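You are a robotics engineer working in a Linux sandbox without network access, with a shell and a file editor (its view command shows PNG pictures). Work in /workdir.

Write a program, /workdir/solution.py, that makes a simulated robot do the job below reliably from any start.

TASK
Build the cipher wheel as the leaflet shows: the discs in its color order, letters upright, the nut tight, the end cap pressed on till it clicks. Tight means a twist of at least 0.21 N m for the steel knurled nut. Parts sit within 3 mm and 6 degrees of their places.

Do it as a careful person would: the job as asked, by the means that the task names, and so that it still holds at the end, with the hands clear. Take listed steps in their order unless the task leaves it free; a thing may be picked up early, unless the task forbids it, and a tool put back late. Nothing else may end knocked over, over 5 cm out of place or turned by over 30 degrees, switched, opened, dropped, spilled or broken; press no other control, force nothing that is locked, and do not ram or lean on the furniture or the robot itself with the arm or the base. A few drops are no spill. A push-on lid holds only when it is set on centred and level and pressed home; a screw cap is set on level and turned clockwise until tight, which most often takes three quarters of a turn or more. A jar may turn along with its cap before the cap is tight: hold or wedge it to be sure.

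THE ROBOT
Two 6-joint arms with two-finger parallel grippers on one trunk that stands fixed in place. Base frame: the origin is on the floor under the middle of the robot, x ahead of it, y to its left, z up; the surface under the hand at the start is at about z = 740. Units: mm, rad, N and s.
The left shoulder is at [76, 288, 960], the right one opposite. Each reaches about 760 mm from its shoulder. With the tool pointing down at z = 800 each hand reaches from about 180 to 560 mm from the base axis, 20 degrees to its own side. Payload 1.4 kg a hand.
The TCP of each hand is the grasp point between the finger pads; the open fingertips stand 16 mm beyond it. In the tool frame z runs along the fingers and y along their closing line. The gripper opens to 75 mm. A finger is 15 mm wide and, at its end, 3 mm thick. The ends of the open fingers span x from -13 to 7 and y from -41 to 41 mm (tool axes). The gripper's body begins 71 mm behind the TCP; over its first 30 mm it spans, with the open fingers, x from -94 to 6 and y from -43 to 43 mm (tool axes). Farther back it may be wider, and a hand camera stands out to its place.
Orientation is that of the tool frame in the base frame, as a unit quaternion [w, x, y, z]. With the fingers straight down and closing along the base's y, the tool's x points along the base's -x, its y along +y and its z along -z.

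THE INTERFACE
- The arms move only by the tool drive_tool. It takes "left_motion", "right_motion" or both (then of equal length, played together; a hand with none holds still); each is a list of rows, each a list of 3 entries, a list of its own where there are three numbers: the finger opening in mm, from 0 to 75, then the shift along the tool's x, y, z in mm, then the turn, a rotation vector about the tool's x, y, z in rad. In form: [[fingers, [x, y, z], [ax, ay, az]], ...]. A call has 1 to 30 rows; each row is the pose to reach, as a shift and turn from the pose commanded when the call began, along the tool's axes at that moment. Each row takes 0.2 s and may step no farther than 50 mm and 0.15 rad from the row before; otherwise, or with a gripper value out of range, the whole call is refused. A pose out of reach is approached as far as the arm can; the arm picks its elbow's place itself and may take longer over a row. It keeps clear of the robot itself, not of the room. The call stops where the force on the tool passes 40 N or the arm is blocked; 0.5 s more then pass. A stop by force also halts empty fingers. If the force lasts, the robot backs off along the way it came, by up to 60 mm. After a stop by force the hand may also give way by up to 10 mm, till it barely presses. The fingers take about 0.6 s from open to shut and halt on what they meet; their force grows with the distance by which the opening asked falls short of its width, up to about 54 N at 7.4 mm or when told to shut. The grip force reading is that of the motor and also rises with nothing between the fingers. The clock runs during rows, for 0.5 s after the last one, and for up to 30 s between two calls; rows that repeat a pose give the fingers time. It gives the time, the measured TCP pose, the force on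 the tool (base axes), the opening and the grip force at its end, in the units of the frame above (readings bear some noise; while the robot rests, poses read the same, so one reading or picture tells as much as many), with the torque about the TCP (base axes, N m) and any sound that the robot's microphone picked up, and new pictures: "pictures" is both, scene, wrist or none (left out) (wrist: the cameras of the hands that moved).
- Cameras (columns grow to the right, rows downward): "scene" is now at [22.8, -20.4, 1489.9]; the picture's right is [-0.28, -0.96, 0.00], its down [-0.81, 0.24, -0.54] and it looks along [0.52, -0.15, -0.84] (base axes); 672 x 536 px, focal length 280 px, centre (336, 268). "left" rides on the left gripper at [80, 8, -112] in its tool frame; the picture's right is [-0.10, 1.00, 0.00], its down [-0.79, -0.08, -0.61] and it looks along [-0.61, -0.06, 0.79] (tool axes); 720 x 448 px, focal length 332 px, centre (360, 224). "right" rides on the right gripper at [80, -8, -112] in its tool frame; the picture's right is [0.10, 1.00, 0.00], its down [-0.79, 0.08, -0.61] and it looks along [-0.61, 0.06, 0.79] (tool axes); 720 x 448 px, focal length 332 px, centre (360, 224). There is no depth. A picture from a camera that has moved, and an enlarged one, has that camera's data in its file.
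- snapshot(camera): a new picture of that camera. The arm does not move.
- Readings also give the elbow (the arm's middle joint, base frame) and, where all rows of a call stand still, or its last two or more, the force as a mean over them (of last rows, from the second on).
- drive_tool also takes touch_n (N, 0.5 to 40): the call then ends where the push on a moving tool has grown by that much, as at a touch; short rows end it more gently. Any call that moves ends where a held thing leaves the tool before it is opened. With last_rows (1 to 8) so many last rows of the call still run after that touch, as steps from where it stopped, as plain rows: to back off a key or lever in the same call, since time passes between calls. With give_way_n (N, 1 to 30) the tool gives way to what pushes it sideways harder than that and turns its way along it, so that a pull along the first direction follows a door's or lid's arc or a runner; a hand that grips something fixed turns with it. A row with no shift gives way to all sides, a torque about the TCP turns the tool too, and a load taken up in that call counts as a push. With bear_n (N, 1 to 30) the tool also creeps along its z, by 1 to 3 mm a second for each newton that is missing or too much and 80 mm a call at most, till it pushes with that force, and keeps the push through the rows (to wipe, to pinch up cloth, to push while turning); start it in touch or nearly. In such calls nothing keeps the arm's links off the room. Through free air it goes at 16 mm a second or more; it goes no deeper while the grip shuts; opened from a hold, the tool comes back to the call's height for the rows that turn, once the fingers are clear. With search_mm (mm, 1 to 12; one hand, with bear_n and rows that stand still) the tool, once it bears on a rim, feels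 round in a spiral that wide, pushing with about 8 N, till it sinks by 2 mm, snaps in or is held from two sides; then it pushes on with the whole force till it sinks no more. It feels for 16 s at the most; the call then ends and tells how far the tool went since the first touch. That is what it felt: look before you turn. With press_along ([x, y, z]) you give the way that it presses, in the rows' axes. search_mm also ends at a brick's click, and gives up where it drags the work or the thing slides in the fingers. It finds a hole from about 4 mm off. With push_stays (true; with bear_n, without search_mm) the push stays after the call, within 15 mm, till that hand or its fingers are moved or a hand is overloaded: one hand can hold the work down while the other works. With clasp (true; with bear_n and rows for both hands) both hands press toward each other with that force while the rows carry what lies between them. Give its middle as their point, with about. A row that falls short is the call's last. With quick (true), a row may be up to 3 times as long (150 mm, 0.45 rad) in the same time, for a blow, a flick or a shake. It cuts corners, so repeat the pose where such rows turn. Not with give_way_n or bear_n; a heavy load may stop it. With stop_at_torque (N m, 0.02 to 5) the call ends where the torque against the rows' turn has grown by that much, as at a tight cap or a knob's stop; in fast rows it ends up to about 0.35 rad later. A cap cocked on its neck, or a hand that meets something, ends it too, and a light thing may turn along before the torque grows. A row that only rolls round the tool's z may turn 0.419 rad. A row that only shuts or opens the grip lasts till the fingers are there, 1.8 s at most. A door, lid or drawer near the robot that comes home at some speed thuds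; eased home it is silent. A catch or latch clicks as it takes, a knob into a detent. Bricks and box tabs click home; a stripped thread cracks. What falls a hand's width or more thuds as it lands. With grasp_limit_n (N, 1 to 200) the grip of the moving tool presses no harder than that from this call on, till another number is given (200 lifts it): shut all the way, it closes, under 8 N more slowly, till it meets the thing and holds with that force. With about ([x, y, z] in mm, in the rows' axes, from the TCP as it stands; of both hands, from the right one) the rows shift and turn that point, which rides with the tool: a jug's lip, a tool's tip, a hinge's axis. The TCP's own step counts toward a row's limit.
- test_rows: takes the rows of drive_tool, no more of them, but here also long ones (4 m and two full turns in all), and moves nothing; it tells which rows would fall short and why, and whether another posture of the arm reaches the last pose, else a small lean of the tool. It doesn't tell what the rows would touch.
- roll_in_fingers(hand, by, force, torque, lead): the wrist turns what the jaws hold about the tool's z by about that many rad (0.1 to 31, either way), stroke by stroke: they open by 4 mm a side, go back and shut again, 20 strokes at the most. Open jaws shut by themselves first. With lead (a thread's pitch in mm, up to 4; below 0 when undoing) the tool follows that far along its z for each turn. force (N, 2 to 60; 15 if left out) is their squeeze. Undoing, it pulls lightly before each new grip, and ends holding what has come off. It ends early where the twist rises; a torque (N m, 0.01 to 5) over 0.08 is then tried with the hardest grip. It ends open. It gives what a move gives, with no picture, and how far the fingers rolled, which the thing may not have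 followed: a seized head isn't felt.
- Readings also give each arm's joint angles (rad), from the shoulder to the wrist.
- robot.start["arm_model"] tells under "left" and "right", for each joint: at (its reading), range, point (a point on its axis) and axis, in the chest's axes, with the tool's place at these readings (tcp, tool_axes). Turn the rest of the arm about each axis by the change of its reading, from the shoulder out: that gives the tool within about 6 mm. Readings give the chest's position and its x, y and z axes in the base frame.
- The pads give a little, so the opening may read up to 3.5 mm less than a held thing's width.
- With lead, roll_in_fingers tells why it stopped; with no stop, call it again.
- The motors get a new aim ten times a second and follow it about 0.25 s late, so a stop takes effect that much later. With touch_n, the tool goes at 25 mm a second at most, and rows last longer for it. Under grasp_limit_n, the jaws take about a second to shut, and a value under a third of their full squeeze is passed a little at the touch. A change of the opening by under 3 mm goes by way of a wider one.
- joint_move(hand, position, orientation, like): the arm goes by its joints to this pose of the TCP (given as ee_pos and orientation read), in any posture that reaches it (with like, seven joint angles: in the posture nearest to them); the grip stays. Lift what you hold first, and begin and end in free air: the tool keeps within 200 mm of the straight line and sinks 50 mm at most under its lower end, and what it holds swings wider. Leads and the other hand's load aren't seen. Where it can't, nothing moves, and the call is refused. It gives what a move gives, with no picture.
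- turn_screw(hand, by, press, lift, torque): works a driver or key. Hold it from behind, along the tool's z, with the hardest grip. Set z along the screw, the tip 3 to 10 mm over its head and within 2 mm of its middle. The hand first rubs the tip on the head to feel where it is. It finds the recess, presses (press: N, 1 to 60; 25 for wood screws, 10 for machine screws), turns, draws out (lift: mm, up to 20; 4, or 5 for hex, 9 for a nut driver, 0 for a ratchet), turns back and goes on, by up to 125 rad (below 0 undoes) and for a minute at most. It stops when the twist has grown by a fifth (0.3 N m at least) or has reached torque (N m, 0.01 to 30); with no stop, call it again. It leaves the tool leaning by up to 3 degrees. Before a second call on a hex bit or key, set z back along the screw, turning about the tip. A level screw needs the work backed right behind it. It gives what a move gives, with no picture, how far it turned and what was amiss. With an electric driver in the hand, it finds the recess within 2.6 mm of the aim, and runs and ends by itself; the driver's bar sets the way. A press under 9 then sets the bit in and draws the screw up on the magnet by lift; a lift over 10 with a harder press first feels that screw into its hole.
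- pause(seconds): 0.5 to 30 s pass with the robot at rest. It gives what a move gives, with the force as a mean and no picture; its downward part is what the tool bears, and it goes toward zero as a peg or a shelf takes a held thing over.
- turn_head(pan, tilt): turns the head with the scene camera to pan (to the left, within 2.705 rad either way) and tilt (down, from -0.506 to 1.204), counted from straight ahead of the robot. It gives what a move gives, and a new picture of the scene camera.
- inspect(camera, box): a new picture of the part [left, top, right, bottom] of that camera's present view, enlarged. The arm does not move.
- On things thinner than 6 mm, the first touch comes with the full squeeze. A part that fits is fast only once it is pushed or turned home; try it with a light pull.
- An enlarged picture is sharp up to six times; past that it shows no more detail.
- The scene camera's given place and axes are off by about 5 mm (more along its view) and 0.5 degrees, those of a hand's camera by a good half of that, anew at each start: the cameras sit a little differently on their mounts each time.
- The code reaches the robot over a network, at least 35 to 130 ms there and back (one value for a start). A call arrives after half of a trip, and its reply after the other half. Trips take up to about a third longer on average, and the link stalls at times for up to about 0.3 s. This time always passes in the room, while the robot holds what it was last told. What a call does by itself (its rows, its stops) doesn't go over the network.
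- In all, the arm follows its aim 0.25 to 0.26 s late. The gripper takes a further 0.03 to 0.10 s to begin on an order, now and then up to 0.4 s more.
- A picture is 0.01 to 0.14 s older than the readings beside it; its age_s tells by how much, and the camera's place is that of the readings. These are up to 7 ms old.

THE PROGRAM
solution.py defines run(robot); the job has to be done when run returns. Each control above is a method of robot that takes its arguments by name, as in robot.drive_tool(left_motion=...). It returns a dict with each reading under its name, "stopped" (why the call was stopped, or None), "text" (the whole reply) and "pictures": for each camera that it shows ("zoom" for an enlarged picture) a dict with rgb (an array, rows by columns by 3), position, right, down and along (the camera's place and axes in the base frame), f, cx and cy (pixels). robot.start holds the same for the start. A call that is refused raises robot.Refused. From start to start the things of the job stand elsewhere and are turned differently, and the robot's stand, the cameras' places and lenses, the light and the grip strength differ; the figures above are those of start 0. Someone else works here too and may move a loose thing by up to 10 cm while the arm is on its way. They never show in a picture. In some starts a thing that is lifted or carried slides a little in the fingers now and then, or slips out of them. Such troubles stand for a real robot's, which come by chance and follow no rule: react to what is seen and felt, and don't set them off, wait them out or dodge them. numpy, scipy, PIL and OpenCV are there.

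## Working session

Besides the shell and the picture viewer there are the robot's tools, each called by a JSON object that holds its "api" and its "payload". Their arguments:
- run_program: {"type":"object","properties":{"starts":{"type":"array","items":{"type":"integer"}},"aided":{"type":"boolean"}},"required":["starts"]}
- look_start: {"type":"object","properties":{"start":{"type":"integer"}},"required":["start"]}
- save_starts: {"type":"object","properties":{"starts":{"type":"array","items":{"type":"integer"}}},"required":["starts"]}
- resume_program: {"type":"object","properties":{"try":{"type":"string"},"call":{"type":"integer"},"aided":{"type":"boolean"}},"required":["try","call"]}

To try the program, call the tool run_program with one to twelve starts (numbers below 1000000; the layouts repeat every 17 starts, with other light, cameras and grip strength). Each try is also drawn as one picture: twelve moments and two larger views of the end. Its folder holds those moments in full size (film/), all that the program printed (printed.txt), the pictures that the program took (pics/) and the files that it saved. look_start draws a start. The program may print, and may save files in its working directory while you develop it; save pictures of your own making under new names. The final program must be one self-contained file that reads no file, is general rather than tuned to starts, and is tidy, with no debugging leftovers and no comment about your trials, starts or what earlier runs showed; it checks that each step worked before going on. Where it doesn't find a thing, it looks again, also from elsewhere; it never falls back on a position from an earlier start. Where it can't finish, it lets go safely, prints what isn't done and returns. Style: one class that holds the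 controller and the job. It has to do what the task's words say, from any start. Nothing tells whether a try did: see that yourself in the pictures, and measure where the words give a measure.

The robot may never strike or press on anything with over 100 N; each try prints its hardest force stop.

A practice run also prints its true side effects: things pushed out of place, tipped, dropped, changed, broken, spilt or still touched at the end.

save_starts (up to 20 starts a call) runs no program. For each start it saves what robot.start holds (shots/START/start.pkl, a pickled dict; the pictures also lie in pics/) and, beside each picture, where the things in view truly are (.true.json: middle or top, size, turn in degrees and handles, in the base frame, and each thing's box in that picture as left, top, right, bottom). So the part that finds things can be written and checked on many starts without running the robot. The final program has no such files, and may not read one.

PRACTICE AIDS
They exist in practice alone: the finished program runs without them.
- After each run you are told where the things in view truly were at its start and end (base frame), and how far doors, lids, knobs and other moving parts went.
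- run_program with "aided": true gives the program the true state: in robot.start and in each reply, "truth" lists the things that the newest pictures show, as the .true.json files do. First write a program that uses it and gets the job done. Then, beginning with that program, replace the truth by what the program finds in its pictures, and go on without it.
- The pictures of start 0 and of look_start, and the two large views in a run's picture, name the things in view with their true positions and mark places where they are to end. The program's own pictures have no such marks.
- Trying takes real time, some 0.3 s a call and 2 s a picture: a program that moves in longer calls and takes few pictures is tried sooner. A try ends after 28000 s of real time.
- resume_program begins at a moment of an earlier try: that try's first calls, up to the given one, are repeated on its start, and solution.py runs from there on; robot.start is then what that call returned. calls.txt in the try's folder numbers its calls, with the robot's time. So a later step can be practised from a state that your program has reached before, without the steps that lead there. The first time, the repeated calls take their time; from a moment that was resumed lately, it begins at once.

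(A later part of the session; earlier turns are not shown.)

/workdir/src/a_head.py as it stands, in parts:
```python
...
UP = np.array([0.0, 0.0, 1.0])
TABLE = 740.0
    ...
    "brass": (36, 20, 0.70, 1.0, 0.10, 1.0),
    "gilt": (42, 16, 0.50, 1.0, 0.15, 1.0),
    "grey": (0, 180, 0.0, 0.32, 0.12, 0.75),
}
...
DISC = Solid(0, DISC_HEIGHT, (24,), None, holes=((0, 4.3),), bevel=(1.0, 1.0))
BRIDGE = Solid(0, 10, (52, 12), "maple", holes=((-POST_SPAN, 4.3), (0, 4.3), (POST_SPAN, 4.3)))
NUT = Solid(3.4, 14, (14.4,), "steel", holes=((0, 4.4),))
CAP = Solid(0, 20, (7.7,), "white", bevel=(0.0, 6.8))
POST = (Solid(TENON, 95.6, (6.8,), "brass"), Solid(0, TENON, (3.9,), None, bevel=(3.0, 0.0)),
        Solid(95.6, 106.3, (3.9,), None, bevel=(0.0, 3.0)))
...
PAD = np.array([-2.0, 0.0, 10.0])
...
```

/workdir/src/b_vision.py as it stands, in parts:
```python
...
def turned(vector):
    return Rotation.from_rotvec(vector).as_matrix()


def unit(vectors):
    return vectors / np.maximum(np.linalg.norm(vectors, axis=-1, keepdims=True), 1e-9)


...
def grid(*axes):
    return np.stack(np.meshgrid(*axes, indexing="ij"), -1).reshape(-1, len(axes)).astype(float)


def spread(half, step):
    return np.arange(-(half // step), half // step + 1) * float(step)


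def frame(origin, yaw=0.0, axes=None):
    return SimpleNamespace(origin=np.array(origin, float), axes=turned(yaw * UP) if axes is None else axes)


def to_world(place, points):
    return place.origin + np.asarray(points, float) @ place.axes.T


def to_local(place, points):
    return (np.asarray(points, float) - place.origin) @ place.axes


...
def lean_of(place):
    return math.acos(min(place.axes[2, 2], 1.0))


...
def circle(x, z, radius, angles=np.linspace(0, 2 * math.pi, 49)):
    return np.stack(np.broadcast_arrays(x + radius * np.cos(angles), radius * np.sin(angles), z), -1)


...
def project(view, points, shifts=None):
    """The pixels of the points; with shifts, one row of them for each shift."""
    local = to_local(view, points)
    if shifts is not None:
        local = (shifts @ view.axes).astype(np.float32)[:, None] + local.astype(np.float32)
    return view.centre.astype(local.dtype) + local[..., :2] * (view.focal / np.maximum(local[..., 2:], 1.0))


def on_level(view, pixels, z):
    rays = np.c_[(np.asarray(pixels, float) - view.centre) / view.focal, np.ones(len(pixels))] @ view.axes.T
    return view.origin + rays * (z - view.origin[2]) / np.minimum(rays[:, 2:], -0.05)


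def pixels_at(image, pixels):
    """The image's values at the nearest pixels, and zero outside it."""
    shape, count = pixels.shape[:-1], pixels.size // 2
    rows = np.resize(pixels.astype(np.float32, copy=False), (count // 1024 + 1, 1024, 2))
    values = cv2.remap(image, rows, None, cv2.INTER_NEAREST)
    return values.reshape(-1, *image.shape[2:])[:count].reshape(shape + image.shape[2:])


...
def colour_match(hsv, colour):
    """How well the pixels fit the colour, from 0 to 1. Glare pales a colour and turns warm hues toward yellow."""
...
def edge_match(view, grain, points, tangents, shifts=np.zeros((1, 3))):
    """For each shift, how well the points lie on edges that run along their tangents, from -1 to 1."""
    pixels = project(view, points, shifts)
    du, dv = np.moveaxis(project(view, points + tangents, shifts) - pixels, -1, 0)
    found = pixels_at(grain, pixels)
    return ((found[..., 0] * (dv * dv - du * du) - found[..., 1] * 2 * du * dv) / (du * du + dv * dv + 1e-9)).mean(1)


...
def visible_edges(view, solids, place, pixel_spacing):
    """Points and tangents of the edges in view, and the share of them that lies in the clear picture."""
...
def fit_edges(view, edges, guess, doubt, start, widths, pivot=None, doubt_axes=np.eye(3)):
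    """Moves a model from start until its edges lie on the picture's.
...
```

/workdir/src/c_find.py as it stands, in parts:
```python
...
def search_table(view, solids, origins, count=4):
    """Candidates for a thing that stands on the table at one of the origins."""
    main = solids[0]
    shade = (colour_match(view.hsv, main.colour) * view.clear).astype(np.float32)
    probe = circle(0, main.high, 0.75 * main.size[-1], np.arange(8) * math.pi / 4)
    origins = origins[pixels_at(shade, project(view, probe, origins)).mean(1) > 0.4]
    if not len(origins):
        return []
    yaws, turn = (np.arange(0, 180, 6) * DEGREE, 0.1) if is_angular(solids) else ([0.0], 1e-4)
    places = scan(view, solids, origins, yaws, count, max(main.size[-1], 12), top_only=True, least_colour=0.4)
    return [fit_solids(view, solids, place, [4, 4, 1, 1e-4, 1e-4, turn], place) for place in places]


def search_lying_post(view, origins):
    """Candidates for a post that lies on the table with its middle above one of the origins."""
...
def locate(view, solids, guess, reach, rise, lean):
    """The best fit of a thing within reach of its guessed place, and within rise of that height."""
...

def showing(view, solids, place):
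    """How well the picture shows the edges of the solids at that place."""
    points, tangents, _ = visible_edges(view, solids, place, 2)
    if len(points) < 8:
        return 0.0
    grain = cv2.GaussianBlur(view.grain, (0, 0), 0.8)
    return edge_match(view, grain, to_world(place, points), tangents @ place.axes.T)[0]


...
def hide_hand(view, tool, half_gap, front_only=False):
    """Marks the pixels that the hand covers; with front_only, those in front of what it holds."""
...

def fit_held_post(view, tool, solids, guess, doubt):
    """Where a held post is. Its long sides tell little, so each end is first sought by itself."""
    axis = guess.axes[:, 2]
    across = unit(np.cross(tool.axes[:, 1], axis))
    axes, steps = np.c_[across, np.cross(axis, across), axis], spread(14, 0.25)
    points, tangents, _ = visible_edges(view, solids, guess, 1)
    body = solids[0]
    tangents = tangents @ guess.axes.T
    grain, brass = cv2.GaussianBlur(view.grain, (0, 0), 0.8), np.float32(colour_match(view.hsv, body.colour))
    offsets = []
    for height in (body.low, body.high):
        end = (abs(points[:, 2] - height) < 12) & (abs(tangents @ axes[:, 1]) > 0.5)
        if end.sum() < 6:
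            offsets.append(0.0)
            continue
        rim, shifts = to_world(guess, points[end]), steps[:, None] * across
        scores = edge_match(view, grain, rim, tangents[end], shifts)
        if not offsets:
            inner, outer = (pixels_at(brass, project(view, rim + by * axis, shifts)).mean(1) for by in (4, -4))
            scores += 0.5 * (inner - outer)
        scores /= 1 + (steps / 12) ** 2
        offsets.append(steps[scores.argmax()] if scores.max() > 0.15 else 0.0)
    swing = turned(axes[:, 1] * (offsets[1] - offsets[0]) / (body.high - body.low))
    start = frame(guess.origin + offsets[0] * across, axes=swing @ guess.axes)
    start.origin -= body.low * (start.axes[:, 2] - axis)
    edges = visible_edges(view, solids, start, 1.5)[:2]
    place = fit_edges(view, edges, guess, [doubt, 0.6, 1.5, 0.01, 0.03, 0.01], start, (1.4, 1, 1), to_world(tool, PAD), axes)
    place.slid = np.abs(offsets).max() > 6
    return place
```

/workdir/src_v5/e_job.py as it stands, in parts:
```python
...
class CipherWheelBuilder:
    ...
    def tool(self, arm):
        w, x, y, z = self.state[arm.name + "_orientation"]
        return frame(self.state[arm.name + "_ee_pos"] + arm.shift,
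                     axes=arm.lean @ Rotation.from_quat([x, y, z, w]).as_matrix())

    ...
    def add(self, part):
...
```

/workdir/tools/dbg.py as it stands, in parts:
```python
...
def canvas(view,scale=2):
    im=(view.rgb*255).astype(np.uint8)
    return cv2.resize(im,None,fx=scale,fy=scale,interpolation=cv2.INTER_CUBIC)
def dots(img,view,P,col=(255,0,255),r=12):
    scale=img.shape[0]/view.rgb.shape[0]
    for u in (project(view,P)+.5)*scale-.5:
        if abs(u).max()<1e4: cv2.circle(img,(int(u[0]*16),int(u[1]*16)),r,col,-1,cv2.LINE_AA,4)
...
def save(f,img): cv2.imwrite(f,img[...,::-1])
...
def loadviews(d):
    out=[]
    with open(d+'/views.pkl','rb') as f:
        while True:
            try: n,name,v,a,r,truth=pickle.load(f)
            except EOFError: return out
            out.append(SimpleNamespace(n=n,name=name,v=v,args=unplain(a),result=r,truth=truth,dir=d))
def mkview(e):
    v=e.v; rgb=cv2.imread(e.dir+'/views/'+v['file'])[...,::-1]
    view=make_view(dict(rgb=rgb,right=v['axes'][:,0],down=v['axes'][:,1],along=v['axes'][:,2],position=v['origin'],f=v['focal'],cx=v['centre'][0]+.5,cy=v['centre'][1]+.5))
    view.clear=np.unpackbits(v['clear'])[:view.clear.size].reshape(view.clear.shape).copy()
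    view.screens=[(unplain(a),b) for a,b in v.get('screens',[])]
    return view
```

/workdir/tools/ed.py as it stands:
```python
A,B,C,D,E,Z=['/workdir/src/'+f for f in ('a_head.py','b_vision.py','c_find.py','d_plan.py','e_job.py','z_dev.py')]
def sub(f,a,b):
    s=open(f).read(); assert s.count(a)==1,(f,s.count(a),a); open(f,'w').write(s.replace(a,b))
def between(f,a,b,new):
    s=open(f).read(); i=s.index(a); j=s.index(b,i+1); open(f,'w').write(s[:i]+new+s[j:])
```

View /workdir/view/p1.png

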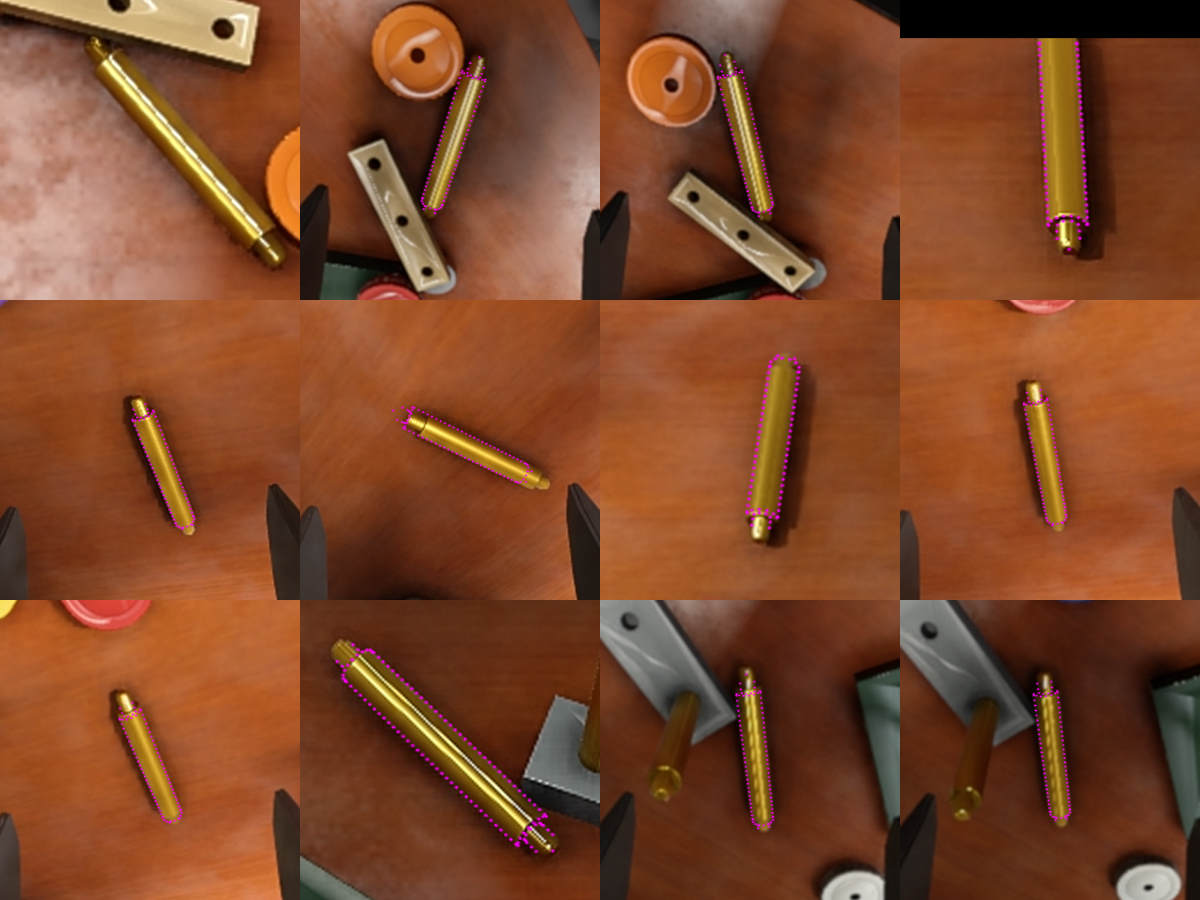

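```bash
cd /workdir && cat > /tmp/t2.py <<'EOF'
exec(open('/workdir/tools/dbg.py').read())
tiles=[]
def centred(view,place):
    axis,steps=place.axes[:,2],spread(25,0.5)
    z=np.arange(-8,115,1.0)
    lab=[pixels_at(view.lab,project(view,to_world(place,grid([0],[y],z)),steps[:,None]*axis)) for y in (0,-11,11)]
    stands_out=np.minimum(np.linalg.norm(lab[0]-lab[1],axis=2),np.linalg.norm(lab[0]-lab[2],axis=2))
    s=np.minimum(stands_out,18)@np.where(abs(z-53.15)<53.15,1,-1)
    return frame(place.origin+steps[s.argmax()]*axis,axes=place.axes),steps[s.argmax()]
for d in sorted(glob.glob('runs/023_*')):
    V=loadviews(d); seen=set(); tr=[t for t in V[-1].truth if 'brass post' in t['name'] and t['tilt']>45][0]
    last=max(e.n for e in V if e.name=='search_table')
    for e in V:
        if e.n<last or e.v['file'] in seen or e.name=='search_table': continue
        seen.add(e.v['file']); view=mkview(e); c=np.array(tr['centre'])
        origins=np.r_[c[:2],TABLE]+grid(spread(170,3),spread(170,3),[0])
        F=sorted(search_lying_post(view,origins),key=lambda p:-p.match)
        p=locate(view,POST,F[0],18,12,0.03); q,s=centred(view,p)
        print(d[-4:],e.n,'%.2f -> %.2f'%(F[0].match,p.match),to_world(p,53*UP)-c,s)
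        img=canvas(view,4); dots(img,view,to_world(p,visible_edges(view,POST,p,2)[0]),r=16); dots(img,view,to_world(q,[[0,0,0],[0,0,106.3]]),(0,255,255),40)
        u=project(view,to_world(p,[[0,0,53]]))[0]
        r=200; img=cv2.copyMakeBorder(img,r,r,r,r,0); x,y=(4*u).astype(int)
        tiles.append(cv2.resize(img[y:y+2*r,x:x+2*r],(360,360)))
tiles+=[tiles[0]*0]*(-len(tiles)%4)
save('view/p1.png',np.vstack([np.hstack(tiles[i:i+4]) for i in range(0,len(tiles),4)]))
EOF
python3 /tmp/t2.py
```

```text
2004 88 0.24 -> 0.29 [-1.6  -4.44 -1.2 ] 10.0
2004 89 0.33 -> 0.46 [-1.1  -6.48  2.67] 12.5
2007 62 0.67 -> 0.67 [16.37  6.78  1.59] 2.0
2007 63 0.43 -> 0.57 [17.61  9.95 -1.32] 0.5
2010 71 0.64 -> 0.65 [11.   -4.19 -3.22] 0.0
2010 72 0.58 -> 0.65 [12.47 -3.77 -3.34] -4.0
2011 76 0.51 -> 0.60 [1.09 4.   1.1 ] 2.0
2011 77 0.58 -> 0.58 [2.32 3.37 1.44] 2.5
```

View /workdir/view/p1.png

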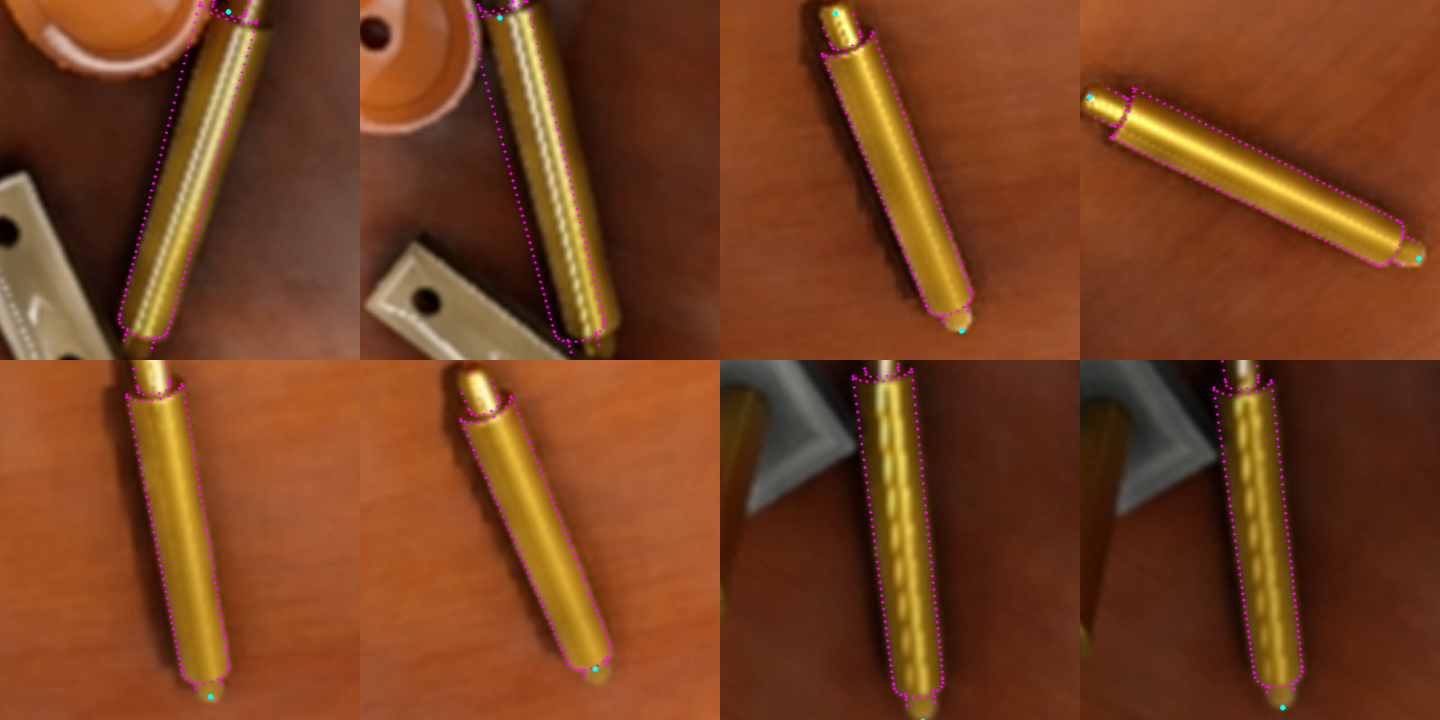

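```bash
cd /workdir && cat > /tmp/e2.py <<'EOF'
exec(open('/workdir/tools/ed.py').read())
sub(A,'''    "gilt": (42, 16, 0.50, 1.0, 0.15, 1.0),
''','')
sub(C,'"gilt")','"yellow")')
sub(C,'''    """Candidates for a thing that stands on the table at one of the origins."""
    main = solids[0]
''','''    """Candidates for a thing that stands on the table at one of the origins; a post lies there."""
    main = solids[0]
    if main is POST[0]:
        return search_lying_post(view, origins)
''')
sub(C,'''def showing(view''','''def locate_fallen(view, solids, guess, reach):
    """The best fit of a thing that has been dropped: it may lie on others or lean on them."""
    if solids[0] is POST[0]:
        leans = [angle * guess.axes[:, 1] for angle in (0, -0.15, 0.15)]
    else:
        leans = np.vstack([np.zeros(3), circle(0, 0, 0.3, np.arange(6) * math.pi / 3)])
    guesses = [frame(guess.origin, axes=turned(lean) @ guess.axes) for lean in leans]
    return max((locate(view, solids, guess, reach, 16, 0.1) for guess in guesses), key=lambda place: place.match)


def showing(view''')
EOF
python3 /tmp/e2.py; cat > /tmp/t3.py <<'EOF'
exec(open('/workdir/tools/dbg.py').read())
tiles=[]
for d in sorted(glob.glob('runs/023_*')):
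    V=loadviews(d); seen=set()
    last=max(e.n for e in V if e.name=='search_table')
    for e in V:
        if e.n<last or e.v['file'] in seen or e.name=='search_table': continue
        seen.add(e.v['file']); view=mkview(e)
        for key,sol in (('red cipher',[DISC._replace(colour='red')]),('bridge',[BRIDGE]),('knurled',[NUT]),('end cap',[CAP]),('yellow cipher',[DISC._replace(colour='yellow')]),('brass post',list(POST))):
            tr=[t for t in V[-1].truth if key in t['name'] and (key!='brass post' or t['tilt']>45)]
            if not tr: continue
            tr=tr[0]; c=np.array(tr['centre']); u=project(view,c[None])[0]
            if not (20<u[0]<700 and 20<u[1]<430): continue
            t=time.time()
            F=sorted(search_table(view,sol,np.r_[c[:2],TABLE]+grid(spread(170,3),spread(170,3),[0])),key=lambda p:-p.match)
            G=[locate_fallen(view,sol,f,10) for f in F[:2]]
            if not G: print(d[-4:],e.n,key,'none'); continue
            p=max(G,key=lambda p:p.match); h=max(s.high for s in sol)/2
            print(d[-4:],e.n,key,'true z %.0f tilt %d:'%(c[2],tr['tilt']),'%.2f -> %.2f'%(F[0].match,p.match),np.round(to_world(p,h*UP)-c),'lean %.0f'%np.degrees(lean_of(p)),'%.0fs'%(time.time()-t))
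EOF
python3 /tmp/t3.py > /tmp/t3.txt & cat > /tmp/t4.py <<'EOF'
exec(open('/workdir/tools/dbg.py').read())
out=[]
for d in sorted(glob.glob('runs/022_*')):
    V=loadviews(d); seen=set(); row=[]
    V=[e for e in V if e.name=='locate' and e.v['origin'][2]>960 and not (e.v['file'] in seen or seen.add(e.v['file']))]
    for e in V[::max(1,len(V)//7)]:
        view=mkview(e); c=on_level(view,[view.centre],TABLE)[0]
        F=sorted(search_table(view,list(POST),c+grid(spread(170,3),spread(170,3),[0])),key=lambda p:-p.match)
        G=[locate_fallen(view,list(POST),f,10) for f in F[:1]]
        row.append('%d:%.2f/%.2f'%(e.n,F[0].match,G[0].match) if G else '-')
    print(d[-2:],*row,flush=True)
EOF
python3 /tmp/t4.py; wait; cat /tmp/t3.txt
```

```text
39 9:0.25/0.34 - 62:0.46/0.45 78:0.20/0.20 - 143:0.16/0.17 169:0.14/0.15 210:0.12/0.24
41 8:0.26/0.30 46:0.24/0.23 68:0.18/0.21 91:0.41/0.49 150:0.15/0.29 172:0.12/0.13 196:0.14/0.16
46 8:0.36/0.37 27:0.39/0.38 29:0.23/0.36 31:0.25/0.34 35:0.39/0.42 43:0.35/0.36 45:0.33/0.36 76:0.19/0.20 78:0.14/0.20
48 7:0.25/0.31 60:0.35/0.40 92:0.27/0.42 116:0.15/0.31 152:0.12/0.13 170:0.48/0.48 197:0.12/0.15 264:0.10/0.17
49 - 67:0.22/0.28 - 137:0.51/0.51 174:0.11/0.15 207:0.12/0.21 252:0.11/0.13 366:0.21/0.42
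50 - - - 50:0.13/0.18 64:0.17/0.20 - 98:0.36/0.44 110:0.13/0.14
51 7:0.20/0.40 55:0.20/0.22 - 123:0.29/0.27 166:0.09/0.16 - 231:0.05/0.12
54 8:0.24/0.35 - - 125:0.13/0.30 - 203:0.10/0.13 - -
2004 88 red cipher true z 763 tilt 0: 0.60 -> 0.68 [-5. -3.  1.] lean 1 3s
2004 88 bridge true z 753 tilt 9: 0.57 -> 0.79 [  3.   1. -10.] lean 23 6s
2004 88 knurled true z 747 tilt 0: 0.31 -> 0.31 [  89. -168.   -3.] lean 16 3s
2004 88 end cap true z 750 tilt 0: 0.69 -> 0.70 [-4. -1.  1.] lean 0 5s
2004 88 yellow cipher true z 746 tilt 0: 0.69 -> 0.68 [-8. -6.  5.] lean 1 3s
2004 88 brass post true z 747 tilt 90: 0.24 -> 0.42 [ 1. -5.  5.] lean 82 3s
2004 89 red cipher true z 763 tilt 0: 0.60 -> 0.65 [ 10.   4. -14.] lean 7 4s
2004 89 bridge true z 753 tilt 9: 0.50 -> 0.73 [-3. -3.  1.] lean 9 8s
2004 89 knurled true z 747 tilt 0: 0.21 -> 0.22 [127. -43.   2.] lean 16 4s
2004 89 end cap true z 750 tilt 0: 0.22 -> 0.27 [ -30. -121.    1.] lean 18 2s
2004 89 yellow cipher none
2004 89 brass post true z 747 tilt 90: 0.33 -> 0.50 [-2. -8. -4.] lean 102 3s
2007 62 brass post true z 747 tilt 90: 0.67 -> 0.70 [19.  7. -2.] lean 89 2s
2007 63 brass post true z 747 tilt 90: 0.42 -> 0.60 [27.  8. -8.] lean 99 2s
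2010 71 brass post true z 747 tilt 90: 0.64 -> 0.65 [11. -4. -3.] lean 90 2s
2010 72 brass post true z 747 tilt 90: 0.58 -> 0.64 [25. -5. -9.] lean 100 2s
2011 76 red cipher true z 755 tilt 157: 0.55 -> 0.71 [-0.  8. -2.] lean 23 2s
2011 76 bridge true z 752 tilt 90: 0.24 -> 0.27 [-8.  8.  4.] lean 6 4s
2011 76 knurled true z 747 tilt 0: 0.70 -> 0.68 [-2.  3.  3.] lean 3 2s
2011 76 yellow cipher true z 746 tilt 0: 0.67 -> 0.67 [-1.  4.  2.] lean 1 4s
2011 76 brass post true z 747 tilt 90: 0.51 -> 0.60 [1. 4. 2.] lean 90 2s
2011 77 red cipher true z 755 tilt 157: 0.50 -> 0.69 [ 2.  7. -2.] lean 23 3s
2011 77 bridge true z 752 tilt 90: 0.17 -> 0.24 [-6.  1. 12.] lean 1 5s
2011 77 knurled true z 747 tilt 0: 0.64 -> 0.66 [0. 2. 2.] lean 3 3s
2011 77 yellow cipher true z 746 tilt 0: 0.57 -> 0.59 [1. 2. 3.] lean 4 2s
2011 77 brass post true z 747 tilt 90: 0.58 -> 0.63 [ 8.  8. -1.] lean 101 1s
```

```bash
cd /workdir && cat > /tmp/e3.py <<'EOF'
exec(open('/workdir/tools/ed.py').read())
between(C,'def locate_fallen','def showing(view','''def locate_fallen(view, solids, guess, reach):
    """The best fit of a thing that has been dropped: it may lie on others or lean on them."""
    if solids[0] is POST[0]:
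        return locate(view, solids, guess, reach, 8, 0.02)
    leans = np.vstack([np.zeros(3), circle(0, 0, 0.3, np.arange(6) * math.pi / 3)])
    fits = [locate(view, solids, frame(guess.origin, axes=turned(lean) @ guess.axes), reach, 16, 0.1) for lean in leans]
    return max(fits, key=lambda place: place.match - 0.25 * lean_of(place))


''')
s=open(C).read(); i=s.index('def fit_held_post')
open(C,'w').write(s[:i]+'''def seek_post_ends(view, tool, guess, grain, brass):
    """The held post moved so that both its ends lie on the picture's; its long sides tell little of that."""
    body, axis, steps = POST[0], guess.axes[:, 2], spread(14, 0.25)
    across = unit(np.cross(tool.axes[:, 1], axis))
    points, tangents, _ = visible_edges(view, POST, guess, 1)
    tangents, offsets, matches = tangents @ guess.axes.T, np.zeros(2), np.zeros(2)
    for k, height in enumerate((body.low, body.high)):
        end = (abs(points[:, 2] - height) < 12) & (abs(tangents @ tool.axes[:, 1]) > 0.5)
        if end.sum() < 6:
            continue
        rim, shifts = to_world(guess, points[end]), steps[:, None] * across
        scores = edge_match(view, grain, rim, tangents[end], shifts)
        if k == 0:
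            inner, outer = (pixels_at(brass, project(view, rim + by * axis, shifts)).mean(1) for by in (4, -4))
            scores += 0.5 * (inner - outer)
        scores /= 1 + (steps / 12) ** 2
        if scores.max() > 0.15:
            offsets[k], matches[k] = steps[scores.argmax()], scores.max()
    swing = turned(np.cross(axis, across) * (offsets[1] - offsets[0]) / (body.high - body.low))
    place = frame(guess.origin + offsets[0] * across, axes=swing @ guess.axes)
    place.origin -= body.low * (place.axes[:, 2] - axis)
    place.match, place.slid, place.ends = matches.mean(), abs(offsets).max() > 6, matches
    return place


def fit_held_post(view, tool, solids, guess, doubt):
    """Where a held post is: near the guess, unless it has plainly swung about the pads."""
    grain, brass = cv2.GaussianBlur(view.grain, (0, 0), 0.8), np.float32(colour_match(view.hsv, "brass"))
    start, pad = seek_post_ends(view, tool, guess, grain, brass), to_world(tool, PAD)
    axis = guess.axes[:, 2]
    across = unit(np.cross(tool.axes[:, 1], axis))
    edges, axes = visible_edges(view, solids, start, 1.5)[:2], np.c_[across, np.cross(axis, across), axis]
    place = fit_edges(view, edges, guess, [doubt, 0.6, 1.5, 0.01, 0.03, 0.01], start, (1.4, 1, 1), pad, axes)
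    place.slid = start.slid
    return place
''')
EOF
python3 /tmp/e3.py; cat > /tmp/t5.py <<'EOF'
exec(open('/workdir/tools/dbg.py').read())
def alpha(tool,p):
    d=-p.axes[:,2]@tool.axes; return math.degrees(math.atan2(d[0],d[2]))
def scanit(view,tool,g):
    grain, brass = cv2.GaussianBlur(view.grain, (0, 0), 0.8), np.float32(colour_match(view.hsv, "brass")); pad=to_world(tool,PAD); a0=alpha(tool,g); R=[]
    for a in np.arange(-110,111,8):
        T=turned(tool.axes[:,1]*math.radians(a-a0)); q=frame(pad+T@(g.origin-pad),axes=T@g.axes)
        p=seek_post_ends(view,tool,q,grain,brass); R.append((p.match,alpha(tool,p),p.ends,showing(view,POST,p)))
    R.sort(key=lambda r:-r[0]); out=[]
    for r in R:
        if all(abs(r[1]-o[1])>10 for o in out): out.append(r)
    return ' | '.join('%.0f: %.2f %.2f s%.2f'%(r[1],*r[2],r[3]) for r in out[:3])
if __name__=='__main__':
  for d in sorted(glob.glob('runs/023_*')):
    V=loadviews(d); h=[e for e in V if e.name=='fit_held_post'][0]; t0=h.args[0]; grip=frame(to_local(t0,h.result.origin),axes=t0.axes.T@h.result.axes)
    F=[e for e in V if e.name=='fit_fingertips'][2:]
    for e in (F[0],F[2],F[-1]):
        view=mkview(e); tool=e.args[0]; hide_hand(view,tool,e.args[1],front_only=True)
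        g=frame(to_world(tool,grip.origin),axes=tool.axes@grip.axes)
        tr=max([t for t in e.truth if 'brass post' in t['name']],key=lambda t:t['centre'][2])
        t=time.time(); s=scanit(view,tool,g)
        print(d[-4:],e.n,'a0 %.0f tool tilt %.0f true lean %d ::'%(alpha(tool,g),math.degrees(math.acos(-tool.axes[2,2])),tr['tilt']),s,'%.1fs'%(time.time()-t))
EOF
python3 /tmp/t5.py
```

```text
2004 26 a0 -1 tool tilt 53 true lean 53 :: -1: 1.09 0.55 s0.66 | 102: 0.42 0.51 s0.12 | -35: 0.33 0.37 s0.44 0.9s
2004 28 a0 -1 tool tilt 53 true lean 40 :: 13: 0.87 0.37 s0.63 | 103: 0.45 0.38 s0.19 | -34: 0.29 0.19 s0.43 1.2s
2004 35 a0 -1 tool tilt 31 true lean 8 :: 22: 0.39 0.34 s0.48 | 103: 0.37 0.29 s0.18 | 56: 0.47 0.00 s0.15 1.0s
2007 24 a0 16 tool tilt 68 true lean 52 :: 16: 0.99 0.52 s0.64 | 98: 0.24 0.35 s0.19 | -26: 0.26 0.21 s0.19 1.1s
2007 26 a0 16 tool tilt 68 true lean 34 :: 32: 0.81 0.48 s0.60 | 108: 0.24 0.32 s0.25 | 19: 0.00 0.29 s0.48 0.9s
2007 33 a0 16 tool tilt 31 true lean 7 :: 99: 0.48 0.29 s0.14 | 36: 0.20 0.31 s0.37 | -55: 0.45 0.00 s0.07 1.0s
2010 23 a0 25 tool tilt 78 true lean 50 :: 27: 0.81 0.34 s0.63 | -37: 0.38 0.00 s-0.18 | -67: 0.35 0.00 s0.15 1.0s
2010 25 a0 25 tool tilt 78 true lean 25 :: 52: 0.62 0.00 s0.43 | -34: 0.58 0.00 s0.06 | -65: 0.36 0.18 s0.11 0.9s
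2010 32 a0 25 tool tilt 31 true lean 24 :: 53: 0.62 0.00 s0.26 | -34: 0.45 0.00 s0.02 | 109: 0.00 0.43 s0.19 0.9s
2011 23 a0 15 tool tilt 69 true lean 53 :: 16: 0.88 0.31 s0.65 | 26: 0.33 0.22 s0.41 | 107: 0.23 0.27 s0.20 1.0s
2011 25 a0 15 tool tilt 69 true lean 49 :: 19: 0.69 0.31 s0.54 | 107: 0.22 0.27 s0.21 | 41: 0.31 0.00 s0.23 1.0s
2011 32 a0 15 tool tilt 31 true lean 7 :: 93: 0.51 0.32 s0.18 | 26: 0.15 0.38 s0.36 | 64: 0.52 0.00 s0.15 1.5s
```

```bash
cd /workdir && cat > /tmp/t6.py <<'EOF'
exec(open('/workdir/tools/dbg.py').read())
def alpha(tool,p):
    d=-p.axes[:,2]@tool.axes; return math.degrees(math.atan2(d[0],d[2]))
for d in sys.argv[1:]:
    V=[e for e in loadviews(d) if e.name=='fit_held_post']; row=[]
    for e in V[:14]:
        view=mkview(e); tool,_,g,_=e.args
        grain, brass = cv2.GaussianBlur(view.grain, (0, 0), 0.8), np.float32(colour_match(view.hsv, "brass")); pad=to_world(tool,PAD); a0=alpha(tool,g); R=[]
        sc=lambda p: showing(view,POST,p)+0.5*p.match
        s0=sc(seek_post_ends(view,tool,g,grain,brass))
        for a in np.arange(-100,71,10):
            T=turned(tool.axes[:,1]*math.radians(a-a0)); q=frame(pad+T@(g.origin-pad),axes=T@g.axes)
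            p=seek_post_ends(view,tool,q,grain,brass)
            if abs(alpha(tool,p)-a0)>12: R.append((sc(p),alpha(tool,p)-a0))
        b=max(R); row.append('%.2f/%.2f%s'%(s0,b[0],'(n%d %+d)'%(e.n,b[1]) if b[0]>s0 else ''))
    print(d[-11:],*row,flush=True)
EOF
python3 /tmp/t6.py runs/022_* > /tmp/a.txt & python3 /tmp/t6.py runs/021_* ; wait; cat /tmp/a.txt
```

```text
021_start36
021_start40
021_start43
021_start45
021_start46
021_start47
021_start48
021_start52
022_start39 0.81/0.27 0.36/0.33 0.51/0.44 0.47/0.44 0.49/0.49 0.84/0.45 0.88/0.25 0.88/0.26 0.88/0.28
022_start41 0.85/0.41 0.59/0.58 0.54/0.47 0.53/0.58(n114 -21) 0.63/0.55 0.58/0.59(n116 -21) 0.49/0.54(n117 -66) 0.56/0.59(n118 -21) 0.46/0.51(n119 -21) 0.85/0.39 1.02/0.53 0.95/0.51 0.96/0.53 0.95/0.51
022_start46
022_start48 0.73/0.38 0.36/0.41(n128 -52) 0.37/0.42(n129 -30) 0.78/0.37 0.82/0.49 0.83/0.52 0.79/0.45 0.79/0.47
022_start49 0.77/0.31 0.29/0.43(n128 -14) 0.38/0.46(n129 -14) 0.38/0.40(n130 -15) 0.36/0.46(n131 -12) 0.40/0.44(n132 -14) 0.42/0.45(n133 -12) 0.39/0.44(n134 -14) 0.88/0.29 0.25/0.32(n144 -16) 0.33/0.28 0.39/0.35 0.40/0.30 0.44/0.32
022_start50 0.70/0.39 0.20/0.27(n124 -34) 0.07/0.26(n125 -34) 0.09/0.28(n126 -34) 0.14/0.47(n127 -62) 0.10/0.20(n136 +40) 0.11/0.21(n144 +40) 0.04/0.15(n145 -24) 0.06/0.17(n146 -113) 0.07/0.31(n147 -115)
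022_start51 0.67/0.29 0.42/0.52(n171 -14) 0.48/0.45 0.43/0.40 0.49/0.44 0.41/0.38 0.69/0.35 0.28/0.61(n185 -46) 0.33/0.66(n186 -48)
022_start54 0.80/0.27 0.46/0.40 0.45/0.41 0.48/0.41 0.89/0.37 0.87/0.40 0.99/0.41 0.99/0.41 0.98/0.43 0.96/0.41 0.96/0.42 0.94/0.36 0.96/0.42 1.00/0.43
```

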